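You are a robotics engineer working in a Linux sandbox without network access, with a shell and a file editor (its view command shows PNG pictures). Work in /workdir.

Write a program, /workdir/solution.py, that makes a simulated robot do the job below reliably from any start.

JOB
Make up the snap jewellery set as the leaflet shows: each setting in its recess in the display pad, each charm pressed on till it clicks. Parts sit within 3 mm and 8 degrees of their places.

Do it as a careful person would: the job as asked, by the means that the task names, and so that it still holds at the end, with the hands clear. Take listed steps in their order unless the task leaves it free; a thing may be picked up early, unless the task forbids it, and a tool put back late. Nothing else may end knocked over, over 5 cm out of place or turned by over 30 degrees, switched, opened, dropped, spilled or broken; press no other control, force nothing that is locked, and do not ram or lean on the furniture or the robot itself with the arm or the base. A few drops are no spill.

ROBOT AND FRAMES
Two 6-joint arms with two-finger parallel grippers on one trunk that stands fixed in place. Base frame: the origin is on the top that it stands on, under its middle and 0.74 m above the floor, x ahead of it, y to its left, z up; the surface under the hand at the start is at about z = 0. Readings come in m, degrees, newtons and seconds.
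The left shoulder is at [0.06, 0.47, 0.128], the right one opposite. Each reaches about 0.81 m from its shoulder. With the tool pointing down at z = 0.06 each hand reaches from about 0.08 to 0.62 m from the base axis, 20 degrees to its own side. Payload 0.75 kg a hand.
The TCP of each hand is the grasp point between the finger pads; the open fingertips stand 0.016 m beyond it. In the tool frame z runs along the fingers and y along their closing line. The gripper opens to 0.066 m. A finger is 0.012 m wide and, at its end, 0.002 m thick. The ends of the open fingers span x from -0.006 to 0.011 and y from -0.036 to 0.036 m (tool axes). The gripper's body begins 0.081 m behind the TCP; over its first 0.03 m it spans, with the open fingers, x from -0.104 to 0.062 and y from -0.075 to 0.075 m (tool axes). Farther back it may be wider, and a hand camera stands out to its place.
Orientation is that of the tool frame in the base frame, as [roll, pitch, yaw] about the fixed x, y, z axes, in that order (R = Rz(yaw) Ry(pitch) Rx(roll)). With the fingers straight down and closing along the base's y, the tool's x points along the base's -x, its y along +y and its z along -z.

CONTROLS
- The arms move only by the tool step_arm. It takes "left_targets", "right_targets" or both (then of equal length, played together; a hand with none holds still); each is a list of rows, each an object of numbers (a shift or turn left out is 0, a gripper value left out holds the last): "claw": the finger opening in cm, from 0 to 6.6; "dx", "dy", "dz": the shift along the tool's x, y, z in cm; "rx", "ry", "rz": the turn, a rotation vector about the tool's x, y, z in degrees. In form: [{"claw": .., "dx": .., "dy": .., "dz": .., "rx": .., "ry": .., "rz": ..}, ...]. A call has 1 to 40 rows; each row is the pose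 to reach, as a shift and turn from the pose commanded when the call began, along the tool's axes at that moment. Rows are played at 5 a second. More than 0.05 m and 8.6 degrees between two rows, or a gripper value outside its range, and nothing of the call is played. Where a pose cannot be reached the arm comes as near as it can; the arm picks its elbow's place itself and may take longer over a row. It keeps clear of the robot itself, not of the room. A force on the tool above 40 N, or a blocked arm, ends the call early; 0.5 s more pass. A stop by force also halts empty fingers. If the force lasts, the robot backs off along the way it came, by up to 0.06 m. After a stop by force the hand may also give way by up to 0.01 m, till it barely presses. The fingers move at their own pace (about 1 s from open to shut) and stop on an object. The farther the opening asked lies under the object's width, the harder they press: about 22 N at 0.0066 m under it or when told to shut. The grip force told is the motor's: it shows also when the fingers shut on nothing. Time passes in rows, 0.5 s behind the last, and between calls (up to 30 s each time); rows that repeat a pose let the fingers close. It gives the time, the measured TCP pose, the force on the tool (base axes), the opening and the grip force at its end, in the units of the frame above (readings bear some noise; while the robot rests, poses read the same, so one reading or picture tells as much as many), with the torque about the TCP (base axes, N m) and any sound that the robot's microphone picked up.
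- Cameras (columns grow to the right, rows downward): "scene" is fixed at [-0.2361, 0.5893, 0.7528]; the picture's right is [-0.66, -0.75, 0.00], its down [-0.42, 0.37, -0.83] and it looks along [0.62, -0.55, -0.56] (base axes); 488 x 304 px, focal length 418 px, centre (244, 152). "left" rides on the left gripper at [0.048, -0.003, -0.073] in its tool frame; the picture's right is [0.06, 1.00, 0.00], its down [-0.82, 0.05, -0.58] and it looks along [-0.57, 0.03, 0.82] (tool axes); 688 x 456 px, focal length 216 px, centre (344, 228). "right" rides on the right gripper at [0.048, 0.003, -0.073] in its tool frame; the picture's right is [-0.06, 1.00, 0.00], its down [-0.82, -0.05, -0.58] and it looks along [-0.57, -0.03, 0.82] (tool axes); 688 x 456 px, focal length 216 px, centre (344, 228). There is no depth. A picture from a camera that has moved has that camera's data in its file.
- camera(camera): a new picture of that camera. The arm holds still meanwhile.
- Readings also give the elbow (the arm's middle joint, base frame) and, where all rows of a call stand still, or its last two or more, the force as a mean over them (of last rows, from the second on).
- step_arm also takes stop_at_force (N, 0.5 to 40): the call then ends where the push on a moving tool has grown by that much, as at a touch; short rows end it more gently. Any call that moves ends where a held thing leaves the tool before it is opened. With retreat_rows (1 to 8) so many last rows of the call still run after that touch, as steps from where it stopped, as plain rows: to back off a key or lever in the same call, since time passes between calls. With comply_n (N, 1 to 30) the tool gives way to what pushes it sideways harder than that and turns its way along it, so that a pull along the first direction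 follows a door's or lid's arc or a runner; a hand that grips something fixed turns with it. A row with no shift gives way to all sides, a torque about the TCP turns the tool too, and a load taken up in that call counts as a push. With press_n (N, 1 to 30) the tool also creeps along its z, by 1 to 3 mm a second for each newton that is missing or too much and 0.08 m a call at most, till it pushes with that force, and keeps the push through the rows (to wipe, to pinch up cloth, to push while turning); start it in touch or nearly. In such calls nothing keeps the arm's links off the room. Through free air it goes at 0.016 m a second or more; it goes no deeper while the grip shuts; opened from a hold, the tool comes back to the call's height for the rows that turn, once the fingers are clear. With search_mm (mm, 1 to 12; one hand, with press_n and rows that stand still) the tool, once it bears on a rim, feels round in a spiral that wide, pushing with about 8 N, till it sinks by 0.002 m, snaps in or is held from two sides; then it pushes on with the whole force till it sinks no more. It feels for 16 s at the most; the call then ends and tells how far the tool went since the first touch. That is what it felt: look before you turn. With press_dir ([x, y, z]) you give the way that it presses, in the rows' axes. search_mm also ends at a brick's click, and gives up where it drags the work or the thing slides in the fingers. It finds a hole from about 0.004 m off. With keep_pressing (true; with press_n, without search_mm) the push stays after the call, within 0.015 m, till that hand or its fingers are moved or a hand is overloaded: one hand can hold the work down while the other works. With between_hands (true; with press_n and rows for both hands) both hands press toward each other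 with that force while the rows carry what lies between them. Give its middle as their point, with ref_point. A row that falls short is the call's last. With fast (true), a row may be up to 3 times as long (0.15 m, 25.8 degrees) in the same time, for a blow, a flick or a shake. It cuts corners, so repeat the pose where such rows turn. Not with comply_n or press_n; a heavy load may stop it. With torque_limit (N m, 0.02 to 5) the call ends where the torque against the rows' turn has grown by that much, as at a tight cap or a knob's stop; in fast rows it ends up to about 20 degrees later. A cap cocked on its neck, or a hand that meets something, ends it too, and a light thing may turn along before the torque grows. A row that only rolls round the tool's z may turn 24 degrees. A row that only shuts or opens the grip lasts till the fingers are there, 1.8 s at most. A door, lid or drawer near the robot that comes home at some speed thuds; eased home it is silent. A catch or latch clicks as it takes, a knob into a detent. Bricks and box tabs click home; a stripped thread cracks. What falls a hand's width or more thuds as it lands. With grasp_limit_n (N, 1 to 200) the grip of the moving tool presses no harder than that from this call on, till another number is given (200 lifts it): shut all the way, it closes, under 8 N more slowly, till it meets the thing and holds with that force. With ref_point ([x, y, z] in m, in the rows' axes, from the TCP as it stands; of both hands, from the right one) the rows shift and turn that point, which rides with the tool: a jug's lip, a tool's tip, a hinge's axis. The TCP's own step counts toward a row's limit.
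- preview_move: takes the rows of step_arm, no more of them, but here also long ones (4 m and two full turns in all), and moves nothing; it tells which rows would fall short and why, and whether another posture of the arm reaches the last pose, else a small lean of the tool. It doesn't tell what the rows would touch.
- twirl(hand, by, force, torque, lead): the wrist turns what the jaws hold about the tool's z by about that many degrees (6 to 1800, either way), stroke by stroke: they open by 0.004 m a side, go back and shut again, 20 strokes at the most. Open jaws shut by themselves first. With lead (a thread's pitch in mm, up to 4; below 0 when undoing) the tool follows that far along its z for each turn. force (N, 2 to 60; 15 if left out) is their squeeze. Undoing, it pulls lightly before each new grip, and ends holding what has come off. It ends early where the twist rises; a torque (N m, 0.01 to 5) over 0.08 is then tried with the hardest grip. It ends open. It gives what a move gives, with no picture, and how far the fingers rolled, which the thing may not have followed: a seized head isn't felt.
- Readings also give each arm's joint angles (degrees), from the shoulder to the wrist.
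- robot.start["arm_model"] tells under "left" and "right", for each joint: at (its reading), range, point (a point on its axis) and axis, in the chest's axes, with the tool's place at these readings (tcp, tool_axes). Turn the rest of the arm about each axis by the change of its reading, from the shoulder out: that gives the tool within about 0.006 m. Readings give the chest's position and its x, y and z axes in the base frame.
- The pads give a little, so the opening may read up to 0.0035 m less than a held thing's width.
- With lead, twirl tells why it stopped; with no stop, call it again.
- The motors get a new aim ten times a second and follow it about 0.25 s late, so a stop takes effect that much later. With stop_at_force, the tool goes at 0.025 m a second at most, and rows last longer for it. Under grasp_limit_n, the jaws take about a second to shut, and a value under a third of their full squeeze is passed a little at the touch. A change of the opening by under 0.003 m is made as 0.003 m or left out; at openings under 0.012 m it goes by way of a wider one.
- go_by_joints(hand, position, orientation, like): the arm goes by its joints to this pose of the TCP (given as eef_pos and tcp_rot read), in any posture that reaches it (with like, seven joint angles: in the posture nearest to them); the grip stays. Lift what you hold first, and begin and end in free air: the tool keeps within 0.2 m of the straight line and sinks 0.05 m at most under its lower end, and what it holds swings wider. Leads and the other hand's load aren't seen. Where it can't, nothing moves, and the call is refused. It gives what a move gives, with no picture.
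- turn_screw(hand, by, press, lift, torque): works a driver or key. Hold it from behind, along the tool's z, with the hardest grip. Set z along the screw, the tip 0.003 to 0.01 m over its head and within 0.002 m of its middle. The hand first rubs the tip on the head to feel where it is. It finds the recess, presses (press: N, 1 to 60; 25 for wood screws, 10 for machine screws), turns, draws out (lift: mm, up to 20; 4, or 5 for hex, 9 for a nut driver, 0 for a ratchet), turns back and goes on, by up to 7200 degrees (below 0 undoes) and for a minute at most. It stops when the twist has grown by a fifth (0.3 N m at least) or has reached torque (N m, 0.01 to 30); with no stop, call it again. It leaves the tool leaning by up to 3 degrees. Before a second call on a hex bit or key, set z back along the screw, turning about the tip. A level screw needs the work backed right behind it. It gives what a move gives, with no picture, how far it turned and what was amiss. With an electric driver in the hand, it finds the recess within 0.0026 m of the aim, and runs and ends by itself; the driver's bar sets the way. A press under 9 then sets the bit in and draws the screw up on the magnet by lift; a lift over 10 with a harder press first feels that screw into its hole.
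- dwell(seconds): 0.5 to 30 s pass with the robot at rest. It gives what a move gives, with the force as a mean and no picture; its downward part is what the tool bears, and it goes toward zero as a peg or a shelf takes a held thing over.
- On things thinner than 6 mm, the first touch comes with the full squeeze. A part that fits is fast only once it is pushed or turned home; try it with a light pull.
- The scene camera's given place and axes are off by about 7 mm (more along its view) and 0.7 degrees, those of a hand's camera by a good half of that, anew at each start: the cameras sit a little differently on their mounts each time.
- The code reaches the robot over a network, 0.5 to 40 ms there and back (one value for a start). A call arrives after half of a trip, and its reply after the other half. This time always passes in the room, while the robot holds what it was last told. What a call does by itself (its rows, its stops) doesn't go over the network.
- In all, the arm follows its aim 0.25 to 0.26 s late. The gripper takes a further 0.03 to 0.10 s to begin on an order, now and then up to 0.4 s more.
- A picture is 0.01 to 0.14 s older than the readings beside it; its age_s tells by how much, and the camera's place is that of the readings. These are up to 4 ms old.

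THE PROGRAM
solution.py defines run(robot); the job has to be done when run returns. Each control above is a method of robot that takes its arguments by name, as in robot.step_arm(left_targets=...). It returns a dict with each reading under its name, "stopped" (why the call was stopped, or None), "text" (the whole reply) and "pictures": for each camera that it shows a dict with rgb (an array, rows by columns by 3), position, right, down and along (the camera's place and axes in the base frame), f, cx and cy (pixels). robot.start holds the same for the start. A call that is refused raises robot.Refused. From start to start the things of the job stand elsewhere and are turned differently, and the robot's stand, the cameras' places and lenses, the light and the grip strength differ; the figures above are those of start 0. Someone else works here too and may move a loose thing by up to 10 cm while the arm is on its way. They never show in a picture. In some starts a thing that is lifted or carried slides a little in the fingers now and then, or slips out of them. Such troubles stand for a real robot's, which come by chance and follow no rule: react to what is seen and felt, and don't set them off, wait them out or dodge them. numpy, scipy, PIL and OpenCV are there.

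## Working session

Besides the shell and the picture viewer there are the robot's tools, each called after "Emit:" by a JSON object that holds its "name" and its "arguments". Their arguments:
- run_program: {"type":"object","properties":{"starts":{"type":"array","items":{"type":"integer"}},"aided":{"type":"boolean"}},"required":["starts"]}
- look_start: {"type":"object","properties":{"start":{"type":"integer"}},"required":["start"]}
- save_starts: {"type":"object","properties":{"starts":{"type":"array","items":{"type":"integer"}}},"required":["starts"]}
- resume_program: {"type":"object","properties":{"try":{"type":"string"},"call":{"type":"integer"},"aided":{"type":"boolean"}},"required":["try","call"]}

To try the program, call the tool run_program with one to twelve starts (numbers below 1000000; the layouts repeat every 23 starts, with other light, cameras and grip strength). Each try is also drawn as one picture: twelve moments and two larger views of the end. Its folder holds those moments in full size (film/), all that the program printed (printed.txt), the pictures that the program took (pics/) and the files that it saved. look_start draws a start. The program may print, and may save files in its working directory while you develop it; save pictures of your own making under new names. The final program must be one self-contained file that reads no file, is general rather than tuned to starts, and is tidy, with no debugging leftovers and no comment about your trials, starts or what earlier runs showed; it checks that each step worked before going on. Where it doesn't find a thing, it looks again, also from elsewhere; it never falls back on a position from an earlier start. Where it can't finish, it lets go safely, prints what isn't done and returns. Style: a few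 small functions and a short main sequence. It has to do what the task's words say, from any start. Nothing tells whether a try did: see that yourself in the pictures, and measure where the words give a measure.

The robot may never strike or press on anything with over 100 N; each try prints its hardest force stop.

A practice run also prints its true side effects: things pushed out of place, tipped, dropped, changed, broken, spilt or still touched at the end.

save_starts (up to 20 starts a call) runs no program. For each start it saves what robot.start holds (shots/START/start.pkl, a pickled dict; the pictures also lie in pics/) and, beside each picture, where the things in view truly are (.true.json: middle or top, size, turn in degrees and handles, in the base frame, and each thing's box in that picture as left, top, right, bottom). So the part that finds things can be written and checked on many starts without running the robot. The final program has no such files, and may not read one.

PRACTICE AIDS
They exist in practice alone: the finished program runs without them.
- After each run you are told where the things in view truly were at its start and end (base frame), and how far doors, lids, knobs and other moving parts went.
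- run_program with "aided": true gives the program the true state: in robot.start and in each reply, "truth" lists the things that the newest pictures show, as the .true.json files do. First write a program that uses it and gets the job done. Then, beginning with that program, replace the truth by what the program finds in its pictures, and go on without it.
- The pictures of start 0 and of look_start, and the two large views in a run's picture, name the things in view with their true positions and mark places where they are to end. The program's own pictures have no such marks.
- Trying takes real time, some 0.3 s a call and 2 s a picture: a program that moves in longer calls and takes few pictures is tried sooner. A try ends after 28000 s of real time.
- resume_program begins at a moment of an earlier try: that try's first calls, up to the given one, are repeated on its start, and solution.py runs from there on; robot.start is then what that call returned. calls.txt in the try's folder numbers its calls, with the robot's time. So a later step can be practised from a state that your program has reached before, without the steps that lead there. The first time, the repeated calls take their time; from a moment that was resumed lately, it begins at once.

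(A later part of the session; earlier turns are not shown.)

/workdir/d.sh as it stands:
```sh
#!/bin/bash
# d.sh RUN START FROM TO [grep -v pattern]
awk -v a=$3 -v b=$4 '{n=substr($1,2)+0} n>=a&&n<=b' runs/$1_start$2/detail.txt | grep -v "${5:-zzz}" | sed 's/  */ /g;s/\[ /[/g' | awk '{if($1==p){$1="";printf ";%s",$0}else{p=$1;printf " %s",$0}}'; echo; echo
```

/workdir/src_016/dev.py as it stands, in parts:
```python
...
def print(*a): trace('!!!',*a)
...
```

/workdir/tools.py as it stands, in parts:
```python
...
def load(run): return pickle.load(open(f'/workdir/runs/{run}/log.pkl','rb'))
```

Emit:
{"name": "run_program", "arguments": {"starts": [2,3,4,7,12,13,14,15], "aided": true}}

```text
start 2: the program ran to its end; ended at 1669 s after 1059 calls; force stops 0; side effects: none; picture: runs/020_start2/film.png
truly, at the start (base frame, m): hair slide middle [0.532, 0.068, 0.006], turned -177.0 degrees; long pendant middle [0.142, -0.077, 0.006], turned -2.0 degrees; heart brooch middle [0.393, 0.014, 0.006], turned -145.0 degrees; drop earring middle [0.477, 0.157, 0.006], turned 3.0 degrees; drop earring middle [0.503, -0.238, 0.006], turned -22.0 degrees; pink snap charm middle [0.236, -0.261, 0.006], turned -91.0 degrees; white snap charm middle [0.353, -0.352, 0.006], turned 50.0 degrees; blue snap charm middle [0.441, -0.336, 0.006], turned -165.0 degrees; pink snap charm middle [0.495, -0.095, 0.006], turned -9.0 degrees; green snap charm middle [0.256, -0.025, 0.006], turned -102.0 degrees; white snap charm middle [0.451, -0.454, 0.006], turned 174.0 degrees; pink snap charm middle [0.298, -0.36, 0.006], turned -57.0 degrees; blue snap charm middle [0.511, -0.543, 0.006], turned 66.0 degrees; green snap charm middle [0.478, -0.363,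 0.006], turned 96.0 degrees; white snap charm middle [0.251, -0.115, 0.006], turned -154.0 degrees; yellow snap charm middle [0.173, -0.233, 0.006], turned 80.0 degrees
truly, at the end (base frame, m): hair slide middle [0.426, -0.227, 0.021], turned -90.0 degrees; long pendant middle [0.351, -0.19, 0.021], turned -89.0 degrees; heart brooch middle [0.411, -0.119, 0.021], turned -89.0 degrees; drop earring middle [0.335, -0.253, 0.021], turned -89.0 degrees; drop earring middle [0.335, -0.129, 0.021], turned -89.0 degrees; pink snap charm middle [0.426, -0.26, 0.029], turned 70.0 degrees; white snap charm middle [0.347, -0.19, 0.029], turned 45.0 degrees; blue snap charm middle [0.426, -0.234, 0.029], turned -94.0 degrees; pink snap charm middle [0.426, -0.182, 0.029], turned 7.0 degrees; green snap charm middle [0.321, -0.191, 0.029], turned -114.0 degrees; white snap charm middle [0.4, -0.119, 0.029], turned -174.0 degrees; pink snap charm middle [0.373, -0.19, 0.029], turned -14.0 degrees; blue snap charm middle [0.425, -0.104, 0.029], turned 51.0 degrees; green snap charm middle [0.425, -0.133, 0.029], turned -145.0 degrees; white snap charm middle [0.426, -0.208, 0.029], turned -97.0 degrees; yellow snap charm middle [0.329, -0.129, 0.029], turned 62.0 degrees
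268 white charm on the slide: DROPPED
325 blue charm on the slide: DROPPED
365 pink charm on the slide: DROPPED
429 pink charm on the pendant: DROPPED
490 white charm on the pendant: DROPPED
545 green charm on the pendant: DROPPED
610 blue charm on the heart: DROPPED
675 green charm on the heart: DROPPED
752 green charm on the heart: it was not found
764 fallen upturned [ 0.483 -0.262  0.   ] 0 False
787 fallen upturned [ 0.413 -0.425  0.   ] 79 True
806 fallen on edge [ 0.416 -0.431  0.   ] 119 False
830 fallen on edge [ 0.22  -0.006  0.   ] 178 True
849 green charm on the heart: something is in the way of the fingers
916 fallen on edge [ 0.22  -0.005  0.   ] -4 True
1059 All done.
real 2760 cpu 275 calls 1316

start 3: the program ran to its end; ended at 2767 s after 1658 calls; force stops 0; side effects: none; picture: runs/020_start3/film.png
truly, at the start (base frame, m): hair slide middle [0.222, -0.027, 0.006], turned 177.0 degrees; long pendant middle [0.404, 0.07, 0.006], turned -86.0 degrees; heart brooch middle [0.363, 0.003, 0.006], turned -90.0 degrees; drop earring middle [0.221, 0.066, 0.006], turned -175.0 degrees; drop earring middle [0.317, 0.07, 0.006], turned -85.0 degrees; pink snap charm middle [0.236, -0.247, 0.006], turned 5.0 degrees; white snap charm middle [0.563, -0.443, 0.006], turned -141.0 degrees; blue snap charm middle [0.357, -0.348, 0.006], turned 81.0 degrees; pink snap charm middle [0.391, -0.502, 0.006], turned 146.0 degrees; green snap charm middle [0.177, -0.238, 0.006], turned -85.0 degrees; white snap charm middle [0.318, -0.381, 0.006], turned -126.0 degrees; pink snap charm middle [0.472, -0.347, 0.006], turned -164.0 degrees; blue snap charm middle [0.213, -0.172, 0.006], turned -20.0 degrees; green snap charm middle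 [0.233, -0.375, 0.006], turned 79.0 degrees; white snap charm middle [0.318, -0.463, 0.006], turned 45.0 degrees; yellow snap charm middle [0.172, -0.352, 0.006], turned 44.0 degrees
truly, at the end (base frame, m): hair slide middle [0.428, -0.225, 0.021], turned -90.0 degrees; long pendant middle [0.353, -0.189, 0.021], turned -89.0 degrees; heart brooch middle [0.412, -0.117, 0.021], turned -89.0 degrees; drop earring middle [0.336, -0.251, 0.021], turned -90.0 degrees; drop earring middle [0.337, -0.127, 0.021], turned -90.0 degrees; pink snap charm middle [0.375, -0.188, 0.029], turned -48.0 degrees; white snap charm middle [0.349, -0.189, 0.029], turned -126.0 degrees; blue snap charm middle [0.429, -0.232, 0.029], turned -86.0 degrees; pink snap charm middle [0.429, -0.258, 0.029], turned -20.0 degrees; green snap charm middle [0.426, -0.131, 0.029], turned 117.0 degrees; white snap charm middle [0.396, -0.134, 0.027], turned 12.0 degrees; pink snap charm middle [0.428, -0.18, 0.029], turned -149.0 degrees; blue snap charm middle [0.426, -0.102, 0.029], turned -154.0 degrees; green snap charm middle [0.323, -0.19, 0.029], turned 64.0 degrees; white snap charm middle [0.428, -0.206, 0.029], turned 135.0 degrees; yellow snap charm middle [0.172, -0.352, 0.006], turned 44.0 degrees
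e slide: DROPPED
230 fallen on edge [ 0.345 -0.241  0.018] 15 False
299 white charm on the slide: DROPPED
312 fallen upturned [ 0.308 -0.371  0.   ] 64 False
331 fallen upturned [ 0.371 -0.436  0.   ] 95 True
346 fallen on edge [ 0.373 -0.438  0.   ] -49 False
414 blue charm on the slide: DROPPED
471 pink charm on the slide: DROPPED
484 fallen on edge [ 0.416 -0.456  0.   ] 74 False
505 fallen on edge [ 0.448 -0.42   0.   ] -108 True
521 pink charm on the slide: something is in the way of the fingers
540 fallen upturned [ 0.448 -0.427  0.   ] 79 True
556 fallen on edge [ 0.451 -0.431  0.   ] 119 True
650 fallen on edge [0.23  0.022 0.   ] -19 True
665 fallen on edge [0.211 0.024 0.   ] -4 False
684 fallen on edge [ 0.41  -0.437  0.   ] 59 True
711 pink charm on the pendant: DROPPED
754 white charm on the pendant: DROPPED
767 fallen upturned [ 0.288 -0.022  0.   ] -169 False
789 fallen upturned [ 0.371 -0.437  0.   ] -169 True
804 fallen on edge [ 0.372 -0.438  0.   ] -49 False
823 fallen on edge [0.231 0.023 0.   ] -34 False
847 fallen on edge [ 0.212 -0.02   0.   ] 0 False
866 fallen on edge [ 0.43  -0.398  0.   ] 59 True
881 fallen upturned [ 0.427 -0.402  0.   ] 32 False
937 green charm on the pendant: DROPPED
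950 fallen upturned [ 0.229 -0.2    0.   ] 64 False
973 fallen upturned [ 0.369 -0.438  0.   ] -169 True
992 fallen on edge [ 0.372 -0.44   0.   ] 119 True
1058 blue charm on the heart: DROPPED
1083 fallen on edge [ 0.326 -0.258  0.023] 74 False
1085 blue charm on the heart: it is no longer there
1107 blue charm on the heart: it is no longer there
1167 fallen upturned [ 0.429 -0.438  0.   ] -26 True
1182 fallen on edge [ 0.431 -0.439  0.   ] -49 False
1317 white charm on the heart: it was not found
1389 white charm on the heart: it was not found
1451 fallen on edge [0.466 0.072 0.   ] -93 False
1451 white charm on the heart: there is no way to grip it
1465 fallen on edge [0.395 0.078 0.   ] 89 False
1478 white charm on the heart: the fingers did not close on it
1493 fallen on edge [0.232 0.023 0.   ] 148 False
1505 white charm on the heart: the fingers did not close on it
1520 fallen on edge [0.234 0.027 0.   ] 148 False
1544 fallen on edge [ 0.214 -0.023  0.   ] 178 True
1636 white charm on the heart: it did not snap on
1654 white charm on the heart: the fingers did not close on it
1654 Giving up: 7 attempts were in vain
1658 Not done: white charm on the heart; yellow charm on the earring; yellow charm on the earring
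real 4851 cpu 693 calls 2140

start 4: the program ran to its end; ended at 1495 s after 950 calls; force stops 0; side effects: none; picture: runs/020_start4/film.png
truly, at the start (base frame, m): hair slide middle [0.404, 0.003, 0.006], turned 95.0 degrees; long pendant middle [0.223, -0.009, 0.006], turned 26.0 degrees; heart brooch middle [0.317, 0.024, 0.006], turned 95.0 degrees; drop earring middle [0.056, -0.195, 0.006], turned 89.0 degrees; drop earring middle [0.185, -0.402, 0.006], turned 104.0 degrees; pink snap charm middle [0.119, -0.099, 0.006], turned 75.0 degrees; white snap charm middle [0.107, -0.306, 0.006], turned 79.0 degrees; blue snap charm middle [0.122, -0.213, 0.006], turned -123.0 degrees; pink snap charm middle [0.279, -0.476, 0.006], turned 69.0 degrees; green snap charm middle [0.36, -0.393, 0.006], turned -94.0 degrees; white snap charm middle [0.231, -0.34, 0.006], turned -88.0 degrees; pink snap charm middle [0.395, -0.293, 0.006], turned -70.0 degrees; blue snap charm middle [0.42, -0.223, 0.006], turned -5.0 degrees; green snap charm middle [0.176, -0.45, 0.006], turned 0.0 degrees; white snap charm middle [0.283, -0.371, 0.006], turned -97.0 degrees; yellow snap charm middle [0.374, -0.351, 0.006], turned 10.0 degrees
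truly, at the end (base frame, m): hair slide middle [0.326, -0.227, 0.021], turned -90.0 degrees; long pendant middle [0.252, -0.19, 0.021], turned -89.0 degrees; heart brooch middle [0.312, -0.119, 0.021], turned -89.0 degrees; drop earring middle [0.236, -0.129, 0.021], turned -90.0 degrees; drop earring middle [0.236, -0.252, 0.021], turned -89.0 degrees; pink snap charm middle [0.326, -0.182, 0.029], turned 44.0 degrees; white snap charm middle [0.3, -0.119, 0.029], turned -176.0 degrees; blue snap charm middle [0.325, -0.105, 0.029], turned -137.0 degrees; pink snap charm middle [0.274, -0.19, 0.029], turned 22.0 degrees; green snap charm middle [0.222, -0.191, 0.029], turned -87.0 degrees; white snap charm middle [0.326, -0.208, 0.029], turned -48.0 degrees; pink snap charm middle [0.326, -0.26, 0.029], turned 161.0 degrees; blue snap charm middle [0.326, -0.234, 0.029], turned -94.0 degrees; green snap charm middle [0.325, -0.134, 0.029], turned 101.0 degrees; white snap charm middle [0.248, -0.19, 0.029], turned -113.0 degrees; yellow snap charm middle [0.229, -0.253, 0.029], turned 39.0 degrees
196 pink charm on the slide: DROPPED
217 fallen upturned [ 0.387 -0.201  0.   ] -137 False
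239 fallen upturned [ 0.381 -0.402  0.   ] -10 True
254 fallen on edge [ 0.381 -0.405  0.   ] 119 True
304 white charm on the slide: DROPPED
389 pink charm on the slide: DROPPED
448 pink charm on the pendant: the fingers did not close on it
479 pink charm on the pendant: DROPPED
490 fallen upturned [ 0.37  -0.468  0.   ] 0 False
509 fallen upturned [ 0.379 -0.402  0.   ] -169 True
524 fallen on edge [ 0.381 -0.405  0.   ] 119 True
580 white charm on the pendant: DROPPED
641 green charm on the pendant: DROPPED
654 fallen upturned [ 0.318 -0.294  0.   ] 95 False
656 green charm on the pendant: it is no longer there
668 fallen upturned [ 0.317 -0.294  0.   ] -153 False
688 fallen upturned [ 0.38  -0.403  0.   ] -169 True
703 fallen on edge [ 0.388 -0.404  0.   ] 119 True
759 blue charm on the heart: DROPPED
801 green charm on the heart: DROPPED
814 fallen upturned [ 0.235 -0.448  0.   ] 0 False
833 fallen upturned [ 0.378 -0.403  0.   ] -26 True
848 fallen on edge [ 0.381 -0.406  0.   ] 119 True
950 All done.
real 2356 cpu 201 calls 1174

start 7: the program ran to its end; ended at 586 s after 265 calls; force stops 0; side effects: none; picture: runs/020_start7/film.png
truly, at the start (base frame, m): hair slide middle [0.604, 0.088, 0.006], turned 31.0 degrees; long pendant middle [0.437, -0.015, 0.006], turned -64.0 degrees; heart brooch middle [0.324, 0.012, 0.006], turned 105.0 degrees; drop earring middle [0.175, 0.08, 0.006], turned -112.0 degrees; drop earring middle [0.129, -0.031, 0.006], turned 55.0 degrees; pink snap charm middle [0.495, -0.218, 0.006], turned 111.0 degrees; white snap charm middle [0.597, -0.474, 0.006], turned 151.0 degrees; blue snap charm middle [0.362, -0.376, 0.006], turned -123.0 degrees; pink snap charm middle [0.228, -0.465, 0.006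], turned -115.0 degrees; green snap charm middle [0.175, -0.161, 0.006], turned -105.0 degrees; white snap charm middle [0.296, -0.347, 0.006], turned -74.0 degrees; pink snap charm middle [0.336, -0.468, 0.006], turned -157.0 degrees; blue snap charm middle [0.315, -0.387, 0.006], turned -76.0 degrees; green snap charm middle [0.246, -0.308, 0.006], turned -45.0 degrees; white snap charm middle [0.423, -0.478, 0.006], turned 58.0 degrees; yellow snap charm middle [0.467, -0.35, 0.006], turned 43.0 degrees
truly, at the end (base frame, m): hair slide middle [0.611, 0.085, 0.006], turned 34.0 degrees; long pendant middle [0.437, -0.015, 0.006], turned -64.0 degrees; heart brooch middle [0.324, 0.012, 0.006], turned 105.0 degrees; drop earring middle [0.175, 0.08, 0.006], turned -112.0 degrees; drop earring middle [0.129, -0.031, 0.006], turned 55.0 degrees; pink snap charm middle [0.495, -0.218, 0.006], turned 111.0 degrees; white snap charm middle [0.597, -0.474, 0.006], turned 151.0 degrees; blue snap charm middle [0.362, -0.376, 0.006], turned -123.0 degrees; green snap charm middle [0.175, -0.161, 0.006], turned -105.0 degrees; white snap charm middle [0.296, -0.347, 0.006], turned -74.0 degrees; pink snap charm middle [0.336, -0.468, 0.006], turned -157.0 degrees; blue snap charm middle [0.315, -0.387, 0.006], turned -76.0 degrees; green snap charm middle [0.246, -0.308, 0.006], turned -45.0 degrees; white snap charm middle [0.423, -0.478, 0.006], turned 58.0 degrees; yellow snap charm middle [0.467, -0.35, 0.006], turned 43.0 degrees; yellow snap charm middle [0.412, -0.338, 0.006], turned 55.0 degrees
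71 slide into its recess: the fingers did not close on it
99 slide into its recess: the fingers did not close on it
125 slide into its recess: the fingers did not close on it
170 slide into its recess: the fingers did not close on it
192 slide into its recess: the fingers did not close on it
237 slide into its recess: the fingers did not close on it
261 slide into its recess: the fingers did not close on it
261 Giving up: 7 attempts were in vain
265 Not done: slide into its recess; pendant into its recess; heart into its recess; earring into its recess; earring into its recess; pink charm on the slide; white charm on the slide; blue charm on the slide; pink charm on the slide; pink charm on the pendant; white charm on the pendant; green charm on the pendant; blue charm on the heart; green charm on the heart; white charm on the heart; yellow charm on the earring; yellow charm on the earring
real 888 cpu 212 calls 342

start 12: the program ran to its end; ended at 1472 s after 929 calls; force stops 0; side effects: none; picture: runs/020_start12/film.png
truly, at the start (base frame, m): hair slide middle [0.465, 0.014, 0.006], turned -82.0 degrees; long pendant middle [0.367, 0.064, 0.006], turned -100.0 degrees; heart brooch middle [0.364, -0.022, 0.006], turned -103.0 degrees; drop earring middle [0.243, 0.065, 0.006], turned 63.0 degrees; drop earring middle [0.254, -0.026, 0.006], turned -22.0 degrees; pink snap charm middle [0.227, -0.115, 0.006], turned -38.0 degrees; white snap charm middle [0.073, -0.337, 0.006], turned -18.0 degrees; blue snap charm middle [0.263, -0.355, 0.006], turned -146.0 degrees; pink snap charm middle [0.151, -0.307, 0.006], turned 113.0 degrees; green snap charm middle [0.192, -0.389, 0.006], turned -22.0 degrees; white snap charm middle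 [0.199, -0.178, 0.006], turned -176.0 degrees; pink snap charm middle [0.234, -0.299, 0.006], turned -137.0 degrees; blue snap charm middle [0.494, -0.086, 0.006], turned 147.0 degrees; green snap charm middle [0.305, -0.332, 0.006], turned 166.0 degrees; white snap charm middle [0.499, -0.474, 0.006], turned -179.0 degrees; yellow snap charm middle [0.49, -0.238, 0.006], turned -113.0 degrees
truly, at the end (base frame, m): hair slide middle [0.427, -0.227, 0.021], turned -90.0 degrees; long pendant middle [0.351, -0.191, 0.021], turned -90.0 degrees; heart brooch middle [0.41, -0.119, 0.021], turned -90.0 degrees; drop earring middle [0.336, -0.253, 0.021], turned -90.0 degrees; drop earring middle [0.335, -0.129, 0.021], turned -89.0 degrees; pink snap charm middle [0.427, -0.182, 0.029], turned -18.0 degrees; white snap charm middle [0.073, -0.337, 0.006], turned -18.0 degrees; blue snap charm middle [0.427, -0.234, 0.029], turned -85.0 degrees; pink snap charm middle [0.427, -0.26, 0.029], turned 178.0 degrees; green snap charm middle [0.192, -0.389, 0.006], turned -22.0 degrees; white snap charm middle [0.427, -0.208, 0.029], turned -72.0 degrees; pink snap charm middle [0.373, -0.191, 0.029], turned 111.0 degrees; blue snap charm middle [0.522, -0.145, 0.009], turned -90.0 degrees; green snap charm middle [0.321, -0.192, 0.029], turned 125.0 degrees; white snap charm middle [0.347, -0.191, 0.029], turned -131.0 degrees; yellow snap charm middle [0.49, -0.238, 0.006], turned -113.0 degrees
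229 pink charm on the slide: DROPPED
288 white charm on the slide: DROPPED
356 blue charm on the slide: DROPPED
367 blue charm on the slide: it is no longer there
415 pink charm on the slide: DROPPED
462 pink charm on the pendant: DROPPED
475 fallen upturned [ 0.274 -0.248  0.   ] 79 False
497 fallen upturned [ 0.4  -0.42  0.  ] -42 True
513 fallen on edge [ 0.402 -0.424  0.   ] 119 True
580 white charm on the pendant: DROPPED
626 green charm on the pendant: DROPPED
720 blue charm on the heart: the fingers did not close on it
741 blue charm on the heart: it is no longer there
759 blue charm on the heart: the fingers did not close on it
834 blue charm on the heart: it was not found
848 blue charm on the heart: it is no longer there
918 blue charm on the heart: it is no longer there
928 blue charm on the heart: it is no longer there
928 Giving up: 7 attempts were in vain
929 Not done: blue charm on the heart; green charm on the heart; white charm on the heart; yellow charm on the earring; yellow charm on the earring
real 2339 cpu 277 calls 1208

start 13: the program ran to its end; ended at 1527 s after 962 calls; force stops 0; side effects: none; picture: runs/020_start13/film.png
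truly, at the start (base frame, m): hair slide middle [0.498, 0.037, 0.006], turned -104.0 degrees; long pendant middle [0.384, 0.062, 0.006], turned -93.0 degrees; heart brooch middle [0.352, -0.012, 0.006], turned 176.0 degrees; drop earring middle [0.191, -0.196, 0.006], turned -164.0 degrees; drop earring middle [0.233, -0.133, 0.006], turned 35.0 degrees; pink snap charm middle [0.337, -0.331, 0.006], turned 95.0 degrees; white snap charm middle [0.158, -0.14, 0.006], turned 113.0 degrees; blue snap charm middle [0.16, -0.381, 0.006], turned 96.0 degrees; pink snap charm middle [0.363, -0.446, 0.006], turned 41.0 degrees; white snap charm middle [0.412, -0.451, 0.006], turned -108.0 degrees; pink snap charm middle [0.391, -0.387, 0.006], turned -172.0 degrees; blue snap charm middle [0.474, -0.382, 0.006], turned -117.0 degrees; green snap charm middle [0.112, -0.172, 0.006], turned 65.0 degrees; white snap charm middle [0.239, -0.313, 0.006], turned -70.0 degrees; yellow snap charm middle [0.129, -0.214, 0.006], turned -142.0 degrees; yellow snap charm middle [0.464, -0.512, 0.006], turned 87.0 degrees
truly, at the end (base frame, m): hair slide middle [0.426, -0.226, 0.021], turned -90.0 degrees; long pendant middle [0.352, -0.19, 0.021], turned -89.0 degrees; heart brooch middle [0.411, -0.118, 0.021], turned -91.0 degrees; drop earring middle [0.336, -0.251, 0.021], turned -90.0 degrees; drop earring middle [0.335, -0.128, 0.021], turned -89.0 degrees; pink snap charm middle [0.426, -0.181, 0.029], turned 117.0 degrees; white snap charm middle [0.426, -0.207, 0.029], turned 128.0 degrees; blue snap charm middle [0.425, -0.104, 0.029], turned -162.0 degrees; pink snap charm middle [0.373, -0.19, 0.029], turned 81.0 degrees; green snap charm middle [0.321, -0.19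, 0.029], turned 175.0 degrees; white snap charm middle [0.399, -0.118, 0.029], turned 72.0 degrees; pink snap charm middle [0.426, -0.259, 0.029], turned 46.0 degrees; blue snap charm middle [0.426, -0.233, 0.029], turned -29.0 degrees; green snap charm middle [0.424, -0.133, 0.029], turned 62.0 degrees; white snap charm middle [0.347, -0.19, 0.029], turned 163.0 degrees; yellow snap charm middle [0.329, -0.128, 0.029], turned -170.0 degrees
131 pendant into its recess: the fingers did not close on it
259 pink charm on the slide: DROPPED
315 white charm on the slide: DROPPED
332 fallen upturned [ 0.275 -0.234  0.   ] 16 False
334 white charm on the slide: it is no longer there
354 fallen upturned [ 0.276 -0.232  0.   ] 95 False
373 fallen upturned [ 0.439 -0.385  0.   ] 95 True
396 fallen on edge [ 0.439 -0.386  0.   ] -49 False
415 fallen on edge [0.233 0.048 0.   ] -19 True
472 blue charm on the slide: DROPPED
503 blue charm on the slide: the fingers did not close on it
554 pink charm on the slide: DROPPED
606 pink charm on the pendant: DROPPED
657 white charm on the pendant: DROPPED
715 green charm on the pendant: DROPPED
812 blue charm on the heart: DROPPED
962 All done.
real 2578 cpu 346 calls 1208

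start 14: the program ran to its end; ended at 1118 s after 559 calls; force stops 0; side effects: sj charm11 is still touched; picture: runs/020_start14/film.png
truly, at the start (base frame, m): hair slide middle [0.493, 0.004, 0.006], turned -96.0 degrees; long pendant middle [0.402, 0.035, 0.006], turned -119.0 degrees; heart brooch middle [0.305, 0.023, 0.006], turned 176.0 degrees; drop earring middle [0.094, -0.054, 0.006], turned -16.0 degrees; drop earring middle [0.497, 0.111, 0.006], turned -49.0 degrees; pink snap charm middle [0.355, -0.35, 0.006], turned 170.0 degrees; white snap charm middle [0.462, -0.412, 0.006], turned -88.0 degrees; blue snap charm middle [0.295, -0.38, 0.006], turned 112.0 degrees; pink snap charm middle [0.299, -0.544, 0.006], turned -152.0 degrees; green snap charm middle [0.183, -0.361, 0.006], turned -110.0 degrees; white snap charm middle [0.368, -0.039, 0.006], turned 64.0 degrees; pink snap charm middle [0.213, -0.46, 0.006], turned 150.0 degrees; green snap charm middle [0.512, -0.299, 0.006], turned 67.0 degrees; white snap charm middle [0.406, -0.477, 0.006], turned 78.0 degrees; yellow snap charm middle [0.252, -0.289, 0.006], turned 90.0 degrees; yellow snap charm middle [0.237, -0.051, 0.006], turned -46.0 degrees
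truly, at the end (base frame, m): hair slide middle [0.428, -0.225, 0.021], turned -89.0 degrees; long pendant middle [0.353, -0.189, 0.021], turned -90.0 degrees; heart brooch middle [0.412, -0.118, 0.021], turned -91.0 degrees; drop earring middle [0.336, -0.127, 0.021], turned -91.0 degrees; drop earring middle [0.336, -0.252, 0.021], turned -90.0 degrees; pink snap charm middle [0.427, -0.18, 0.029], turned -150.0 degrees; green snap charm middle [0.183, -0.361, 0.006], turned -110.0 degrees; white snap charm middle [0.427, -0.206, 0.029], turned 87.0 degrees; pink snap charm middle [0.428, -0.258, 0.029], turned -120.0 degrees; blue snap charm middle [0.428, -0.232, 0.029], turned 25.0 degrees; green snap charm middle [0.512, -0.299, 0.006], turned 67.0 degrees; yellow snap charm middle [0.238, -0.056, 0.294], turned -46.0 degrees; moulding base plate middle [0.375, 0.374, 0.033], turned -90.0 degrees; mould box leaflet middle [0.639, 0.374, 0.133], turned -90.0 degrees; corner post middle [0.438, 0.239, 0.022], turned -90.0 degrees; heart master middle [0.254, 0.262, 0.006], turned -105.0 degrees
245 pink charm on the slide: DROPPED
319 white charm on the slide: DROPPED
392 blue charm on the slide: DROPPED
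403 blue charm on the slide: it is no longer there
466 pink charm on the pendant: DROPPED
543 fallen upturned [ 0.255 -0.06   0.   ] 159 False
551 pink charm on the pendant: there is no free place to put it down
552 pink charm on the pendant: there is no free place to put it down
553 pink charm on the pendant: there is no free place to put it down
554 pink charm on the pendant: there is no free place to put it down
555 pink charm on the pendant: there is no free place to put it down
556 pink charm on the pendant: there is no free place to put it down
556 Giving up: 7 attempts were in vain
557 Withdrawing: there is no free place to put it down
558 Withdrawing: there is no free place to put it down
559 Withdrawing: there is no free place to put it down
559 Not done: pink charm on the pendant; white charm on the pendant; green charm on the pendant; blue charm on the heart; green charm on the heart; white charm on the heart; yellow charm on the earring; yellow charm on the earring
real 2537 cpu 914 calls 713

start 15: the program ran to its end; ended at 1293 s after 839 calls; force stops 0; side effects: none; picture: runs/020_start15/film.png
truly, at the start (base frame, m): hair slide middle [0.521, 0.092, 0.006], turned -44.0 degrees; long pendant middle [0.188, -0.183, 0.006], turned -34.0 degrees; heart brooch middle [0.466, -0.012, 0.006], turned 3.0 degrees; drop earring middle [0.291, -0.029, 0.006], turned -110.0 degrees; drop earring middle [0.381, 0.003, 0.006], turned -135.0 degrees; pink snap charm middle [0.583, -0.48, 0.006], turned 116.0 degrees; white snap charm middle [0.112, -0.243, 0.006], turned 15.0 degrees; blue snap charm middle [0.203, -0.279, 0.006], turned -6.0 degrees; pink snap charm middle [0.38, -0.407, 0.006], turned -116.0 degrees; green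 snap charm middle [0.23, -0.454, 0.006], turned -167.0 degrees; white snap charm middle [0.314, -0.347, 0.006], turned 82.0 degrees; pink snap charm middle [0.446, -0.344, 0.006], turned -173.0 degrees; blue snap charm middle [0.348, -0.459, 0.006], turned -140.0 degrees; green snap charm middle [0.256, -0.508, 0.006], turned -2.0 degrees; yellow snap charm middle [0.268, -0.421, 0.006], turned 151.0 degrees; yellow snap charm middle [0.182, -0.083, 0.006], turned 49.0 degrees
truly, at the end (base frame, m): hair slide middle [0.427, -0.225, 0.021], turned -91.0 degrees; long pendant middle [0.352, -0.19, 0.021], turned -89.0 degrees; heart brooch middle [0.412, -0.117, 0.021], turned -89.0 degrees; drop earring middle [0.336, -0.128, 0.021], turned -91.0 degrees; drop earring middle [0.335, -0.252, 0.021], turned -92.0 degrees; pink snap charm middle [0.374, -0.189, 0.029], turned 7.0 degrees; white snap charm middle [0.348, -0.19, 0.029], turned -72.0 degrees; blue snap charm middle [0.427, -0.232, 0.029], turned 45.0 degrees; pink snap charm middle [0.427, -0.18, 0.029], turned -86.0 degrees; green snap charm middle [0.322, -0.19, 0.029], turned 43.0 degrees; white snap charm middle [0.427, -0.206, 0.029], turned 171.0 degrees; pink snap charm middle [0.426, -0.258, 0.029], turned -56.0 degrees; blue snap charm middle [0.425, -0.103, 0.029], turned -119.0 degrees; green snap charm middle [0.425, -0.132, 0.029], turned 88.0 degrees; white snap charm middle [0.4, -0.118, 0.029], turned -116.0 degrees; yellow snap charm middle [0.329, -0.252, 0.029], turned -180.0 degrees
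212 pink charm on the slide: DROPPED
225 fallen upturned [ 0.467 -0.241  0.   ] -74 False
245 fallen upturned [ 0.469 -0.385  0.   ] 95 True
260 fallen on edge [ 0.469 -0.387  0.   ] -49 False
281 fallen on edge [ 0.443 -0.387  0.   ] -108 True
329 white charm on the slide: DROPPED
385 blue charm on the slide: DROPPED
445 pink charm on the slide: DROPPED
496 pink charm on the pendant: DROPPED
535 white charm on the pendant: DROPPED
596 green charm on the pendant: DROPPED
609 fallen upturned [ 0.341 -0.337  0.   ] -169 False
630 fallen upturned [ 0.388 -0.405  0.   ] 0 True
645 fallen on edge [ 0.389 -0.409  0.   ] 119 True
706 blue charm on the heart: DROPPED
839 All done.
real 2117 cpu 245 calls 1029
```

```bash
cd /workdir && ./d.sh 020 7 44 130 'found\|leaflet' | cut -c1-1500; ./d.sh 020 12 700 765 'leaflet' | cut -c1-1500; ./d.sh 020 4 435 460 'leaflet' | cut -c1-800;  ./d.sh 020 13 115 150 'leaflet' | cut -c1-800; ./d.sh 020 13 485 520 'leaflet' | cut -c1-800; cat > t58.py <<'E'
from dev import *
import sys
for a in sys.argv[1:]:
    run,calls,name=a.split(':'); L=[l for l in load(run) if l[0]!='note']
    for c in map(int,calls.split(',')):
        r=L[c][2]; print(run[4:],c,L[c][0],r.get('right_grip_width'),r.get('left_grip_width'),[(t['centre'],t['tilt'],t['yaw']) for t in r.get('truth',[]) if name in t['name'] and not 0.0285<t['centre'][2]<0.03])
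    del L
E
timeout 200 python t58.py 020_start7:62,70,71,98,99,125:hair 020_start12:712,719,720,726:blue 020_start4:440,447,448,452:pink 020_start13:124,130,131,139:long 020_start13:495,502,503,509:blue
```

```text
 [59] calib left 7 0.11 [61] fit 1.78 1.45 1.0 [65] land 0.0 1.0 2.3 [67] land 0.6 1.0 3.3 [69] land 1.3 1.1 2.9 [71] !!! slide into its recess: the fingers did not close on it [81] fit 1.51 1.23 1.0; slide left False 30 5 [0.557 0.072 0. ] [84] fit 1.72 1.26 1.0 [87] land 0.0 1.8 2.4 [89] land 1.1 1.5 3.3 [91] land 2.0 1.6 3.0 [93] land 2.9 1.5 4.8 [95] land 3.0 1.4 5.0 [97] land 3.0 1.4 5.3 [99] !!! slide into its recess: the fingers did not close on it [109] fit 1.5 1.23 1.0; slide left False 30 5 [0.557 0.073 0. ] [112] fit 1.71 1.31 1.0 [117] land 0.0 1.5 2.7 [119] land 0.9 1.5 3.9 [121] land 1.7 1.6 4.2 [123] land 2.7 1.3 5.9 [125] !!! slide into its recess: the fingers did not close on it

 [714] found white [0.079 -0.329 0. ] 0.54; found blue [0.321 -0.193 0.023] 0.17; found green [0.199 -0.381 0. ] 0.39; found yellow [0.495 -0.231 0. ] 0.46; found yellow [0.337 -0.392 0. ] 0.43; blue right False 7 18 [0.321 -0.193 0.023] [718] land 0.0 0.1 1.3 [720] !!! blue charm on the heart: the fingers did not close on it [731] odd [([0.332, -0.241], 0.57), ([0.332, -0.125], 0.54)] [735] odd [([0.35, -0.246], 0.5)]; fallen upturned 0.36; fallen on edge 0.48 [739] found blue [0.34 -0.188 0.023] 0.16; blue right False 0 18 [0.34 -0.188 0.023] [741] !!! blue charm on the heart: it is no longer there [749] odd [([0.331, -0.124], 0.55), ([0.331, -0.243], 0.55), ([0.432, -0.131], 0.51), ([0.433, -0.101], 0.51)] [753] found blue [0.34 -0.188 0.023] 0.14; blue right False 0 18 [0.34 -0.188 0.023] [757] land 0.0 1.1 1.1 [759] !!! blue charm on the heart: the fingers did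 not close on it

 [442] found pink [0.265 -0.449 0. ] 0.5; found white [0.092 -0.28 0. ] 0.33; found white [0.269 -0.345 0. ] 0.24; found blue [0.109 -0.187 0. ] 0.4; found green [0.161 -0.424 0. ] 0.36; found green [0.346 -0.367 0. ] 0.29; found yellow [0.359 -0.325 0. ] 0.44; found yellow [0.382 -0.126 0. ] 0.43; pink right True 0 18 [0.265 -0.449 0. ] [446] land 0.0 0.5 0.4 [448] !!! pink charm on the pendant: the fingers did not close on it [459] found pink [0.295 -0.516 0. ] 0.57; found green [0.346 -0.367 0. ] 0.36; found yellow [0.359 -0.326 0. ] 0.44; odd [([0.269, -0.344], 0.88), ([0.162, -0.425], 0.63)]

 [125] calib left 7 0.14 [127] fit 1.48 1.55 1.0 [129] land 0.0 -0.3 0.2 [131] !!! pendant into its recess: the fingers did not close on it [143] fit 1.49 1.37 1.0; found pendant [0.278 0.057 0. ] 0.9; fit 1.6 1.51 1.0; found heart [0.348 -0.007 0. ] 0.77; pendant right True 0 28 [0.278 0.057 0. ] [145] fit 1.49 1.41 1.0 [147] land 0.0 -2.3 0.3 [149] land -1.4 2.5 0.8

 [485] odd [([0.376, -0.176], 0.59), ([0.315, -0.176], 0.5)] [489] odd [([0.321, -0.167], 0.57), ([0.3, -0.174], 0.54), ([0.341, -0.175], 0.54), ([0.332, -0.231], 0.52)]; fallen upturned 0.43; fallen on edge 0.46 [493] odd [([0.425, -0.119], 0.66), ([0.324, -0.113], 0.59), ([0.384, -0.172], 0.58), ([0.371, -0.176], 0.56)]; fallen upturned 0.51; fallen on edge 0.52 [497] found blue [0.393 -0.174 0.018] 0.31; odd [([0.447, -0.19], 0.57), ([0.447, -0.179], 0.56), ([0.447, -0.2], 0.54), ([0.447, -0.214], 0.5)]; fallen upturned 0.33; fallen on edge 0.59; blue right False 22 18 [0.393 -0.174 0.018] [501] land 0.0 0.1 1.0 [503] !!! blue charm on the slide: the fingers did not close on it [514] found green [0.498 -0.27 0. ] 0.46; odd [([0.325, -0.236], 0.58), ([0.325, -0.113], 0.54)] [518] odd [([

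start7 62 step_arm 0.066 0.0176 [([0.604, 0.088, 0.006], 0, 31.0)]
start7 70 step_arm 0.066 0.0178 [([0.603, 0.088, 0.006], 0, 31.0)]
start7 71 step_arm 0.066 0.0 [([0.606, 0.088, 0.006], 0, 32.0)]
start7 98 step_arm 0.066 0.0174 [([0.606, 0.089, 0.006], 0, 32.0)]
start7 99 step_arm 0.066 0.0 [([0.606, 0.09, 0.006], 0, 32.0)]
start7 125 step_arm 0.066 0.0 [([0.607, 0.09, 0.006], 0, 32.0)]
start12 712 camera None None [([0.522, -0.145, 0.009], 90, -90.0)]
start12 719 step_arm 0.03 0.0659 [([0.522, -0.145, 0.009], 90, -90.0)]
start12 720 step_arm 0.0 0.0659 [([0.522, -0.145, 0.009], 90, -90.0)]
start12 726 step_arm 0.0656 0.0659 [([0.522, -0.145, 0.009], 90, -90.0)]
start4 440 camera None None [([0.279, -0.476, 0.006], 0, 69.0)]
start4 447 step_arm 0.0297 0.0661 [([0.31, -0.543, 0.006], 0, 63.0)]
start4 448 step_arm 0.0 0.0661 [([0.31, -0.543, 0.006], 0, 63.0)]
start4 452 step_arm 0.0661 0.0661 [([0.31, -0.543, 0.006], 0, 63.0)]
start13 124 step_arm 0.0656 0.0659 [([0.384, 0.062, 0.006], 0, -93.0)]
start13 130 step_arm 0.0656 0.039 [([0.311, 0.042, 0.006], 0, -84.0), ([0.38, 0.159, 0.024], 0, -90.0), ([0.35, 0.159, 0.024], 0, -90.0)]
start13 131 step_arm 0.0656 0.0 [([0.311, 0.042, 0.006], 0, -84.0), ([0.38, 0.159, 0.024], 0, -90.0), ([0.35, 0.159, 0.024], 0, -90.0)]
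start13 139 camera None None [([0.311, 0.042, 0.006], 0, -84.0), ([0.35, 0.159, 0.024], 0, -90.0), ([0.38, 0.159, 0.024], 0, -90.0)]
start13 495 camera None None [([0.16, -0.381, 0.006], 0, 96.0), ([0.466, -0.35, 0.006], 0, -103.0)]
start13 502 step_arm 0.0301 0.0656 [([0.16, -0.381, 0.006], 0, 96.0)]
start13 503 step_arm 0.0 0.0656 [([0.16, -0.381, 0.006], 0, 96.0)]
start13 509 step_arm 0.0659 0.0656 [([0.16, -0.381, 0.006], 0, 96.0), ([0.466, -0.35, 0.006], 0, -103.0)]
```

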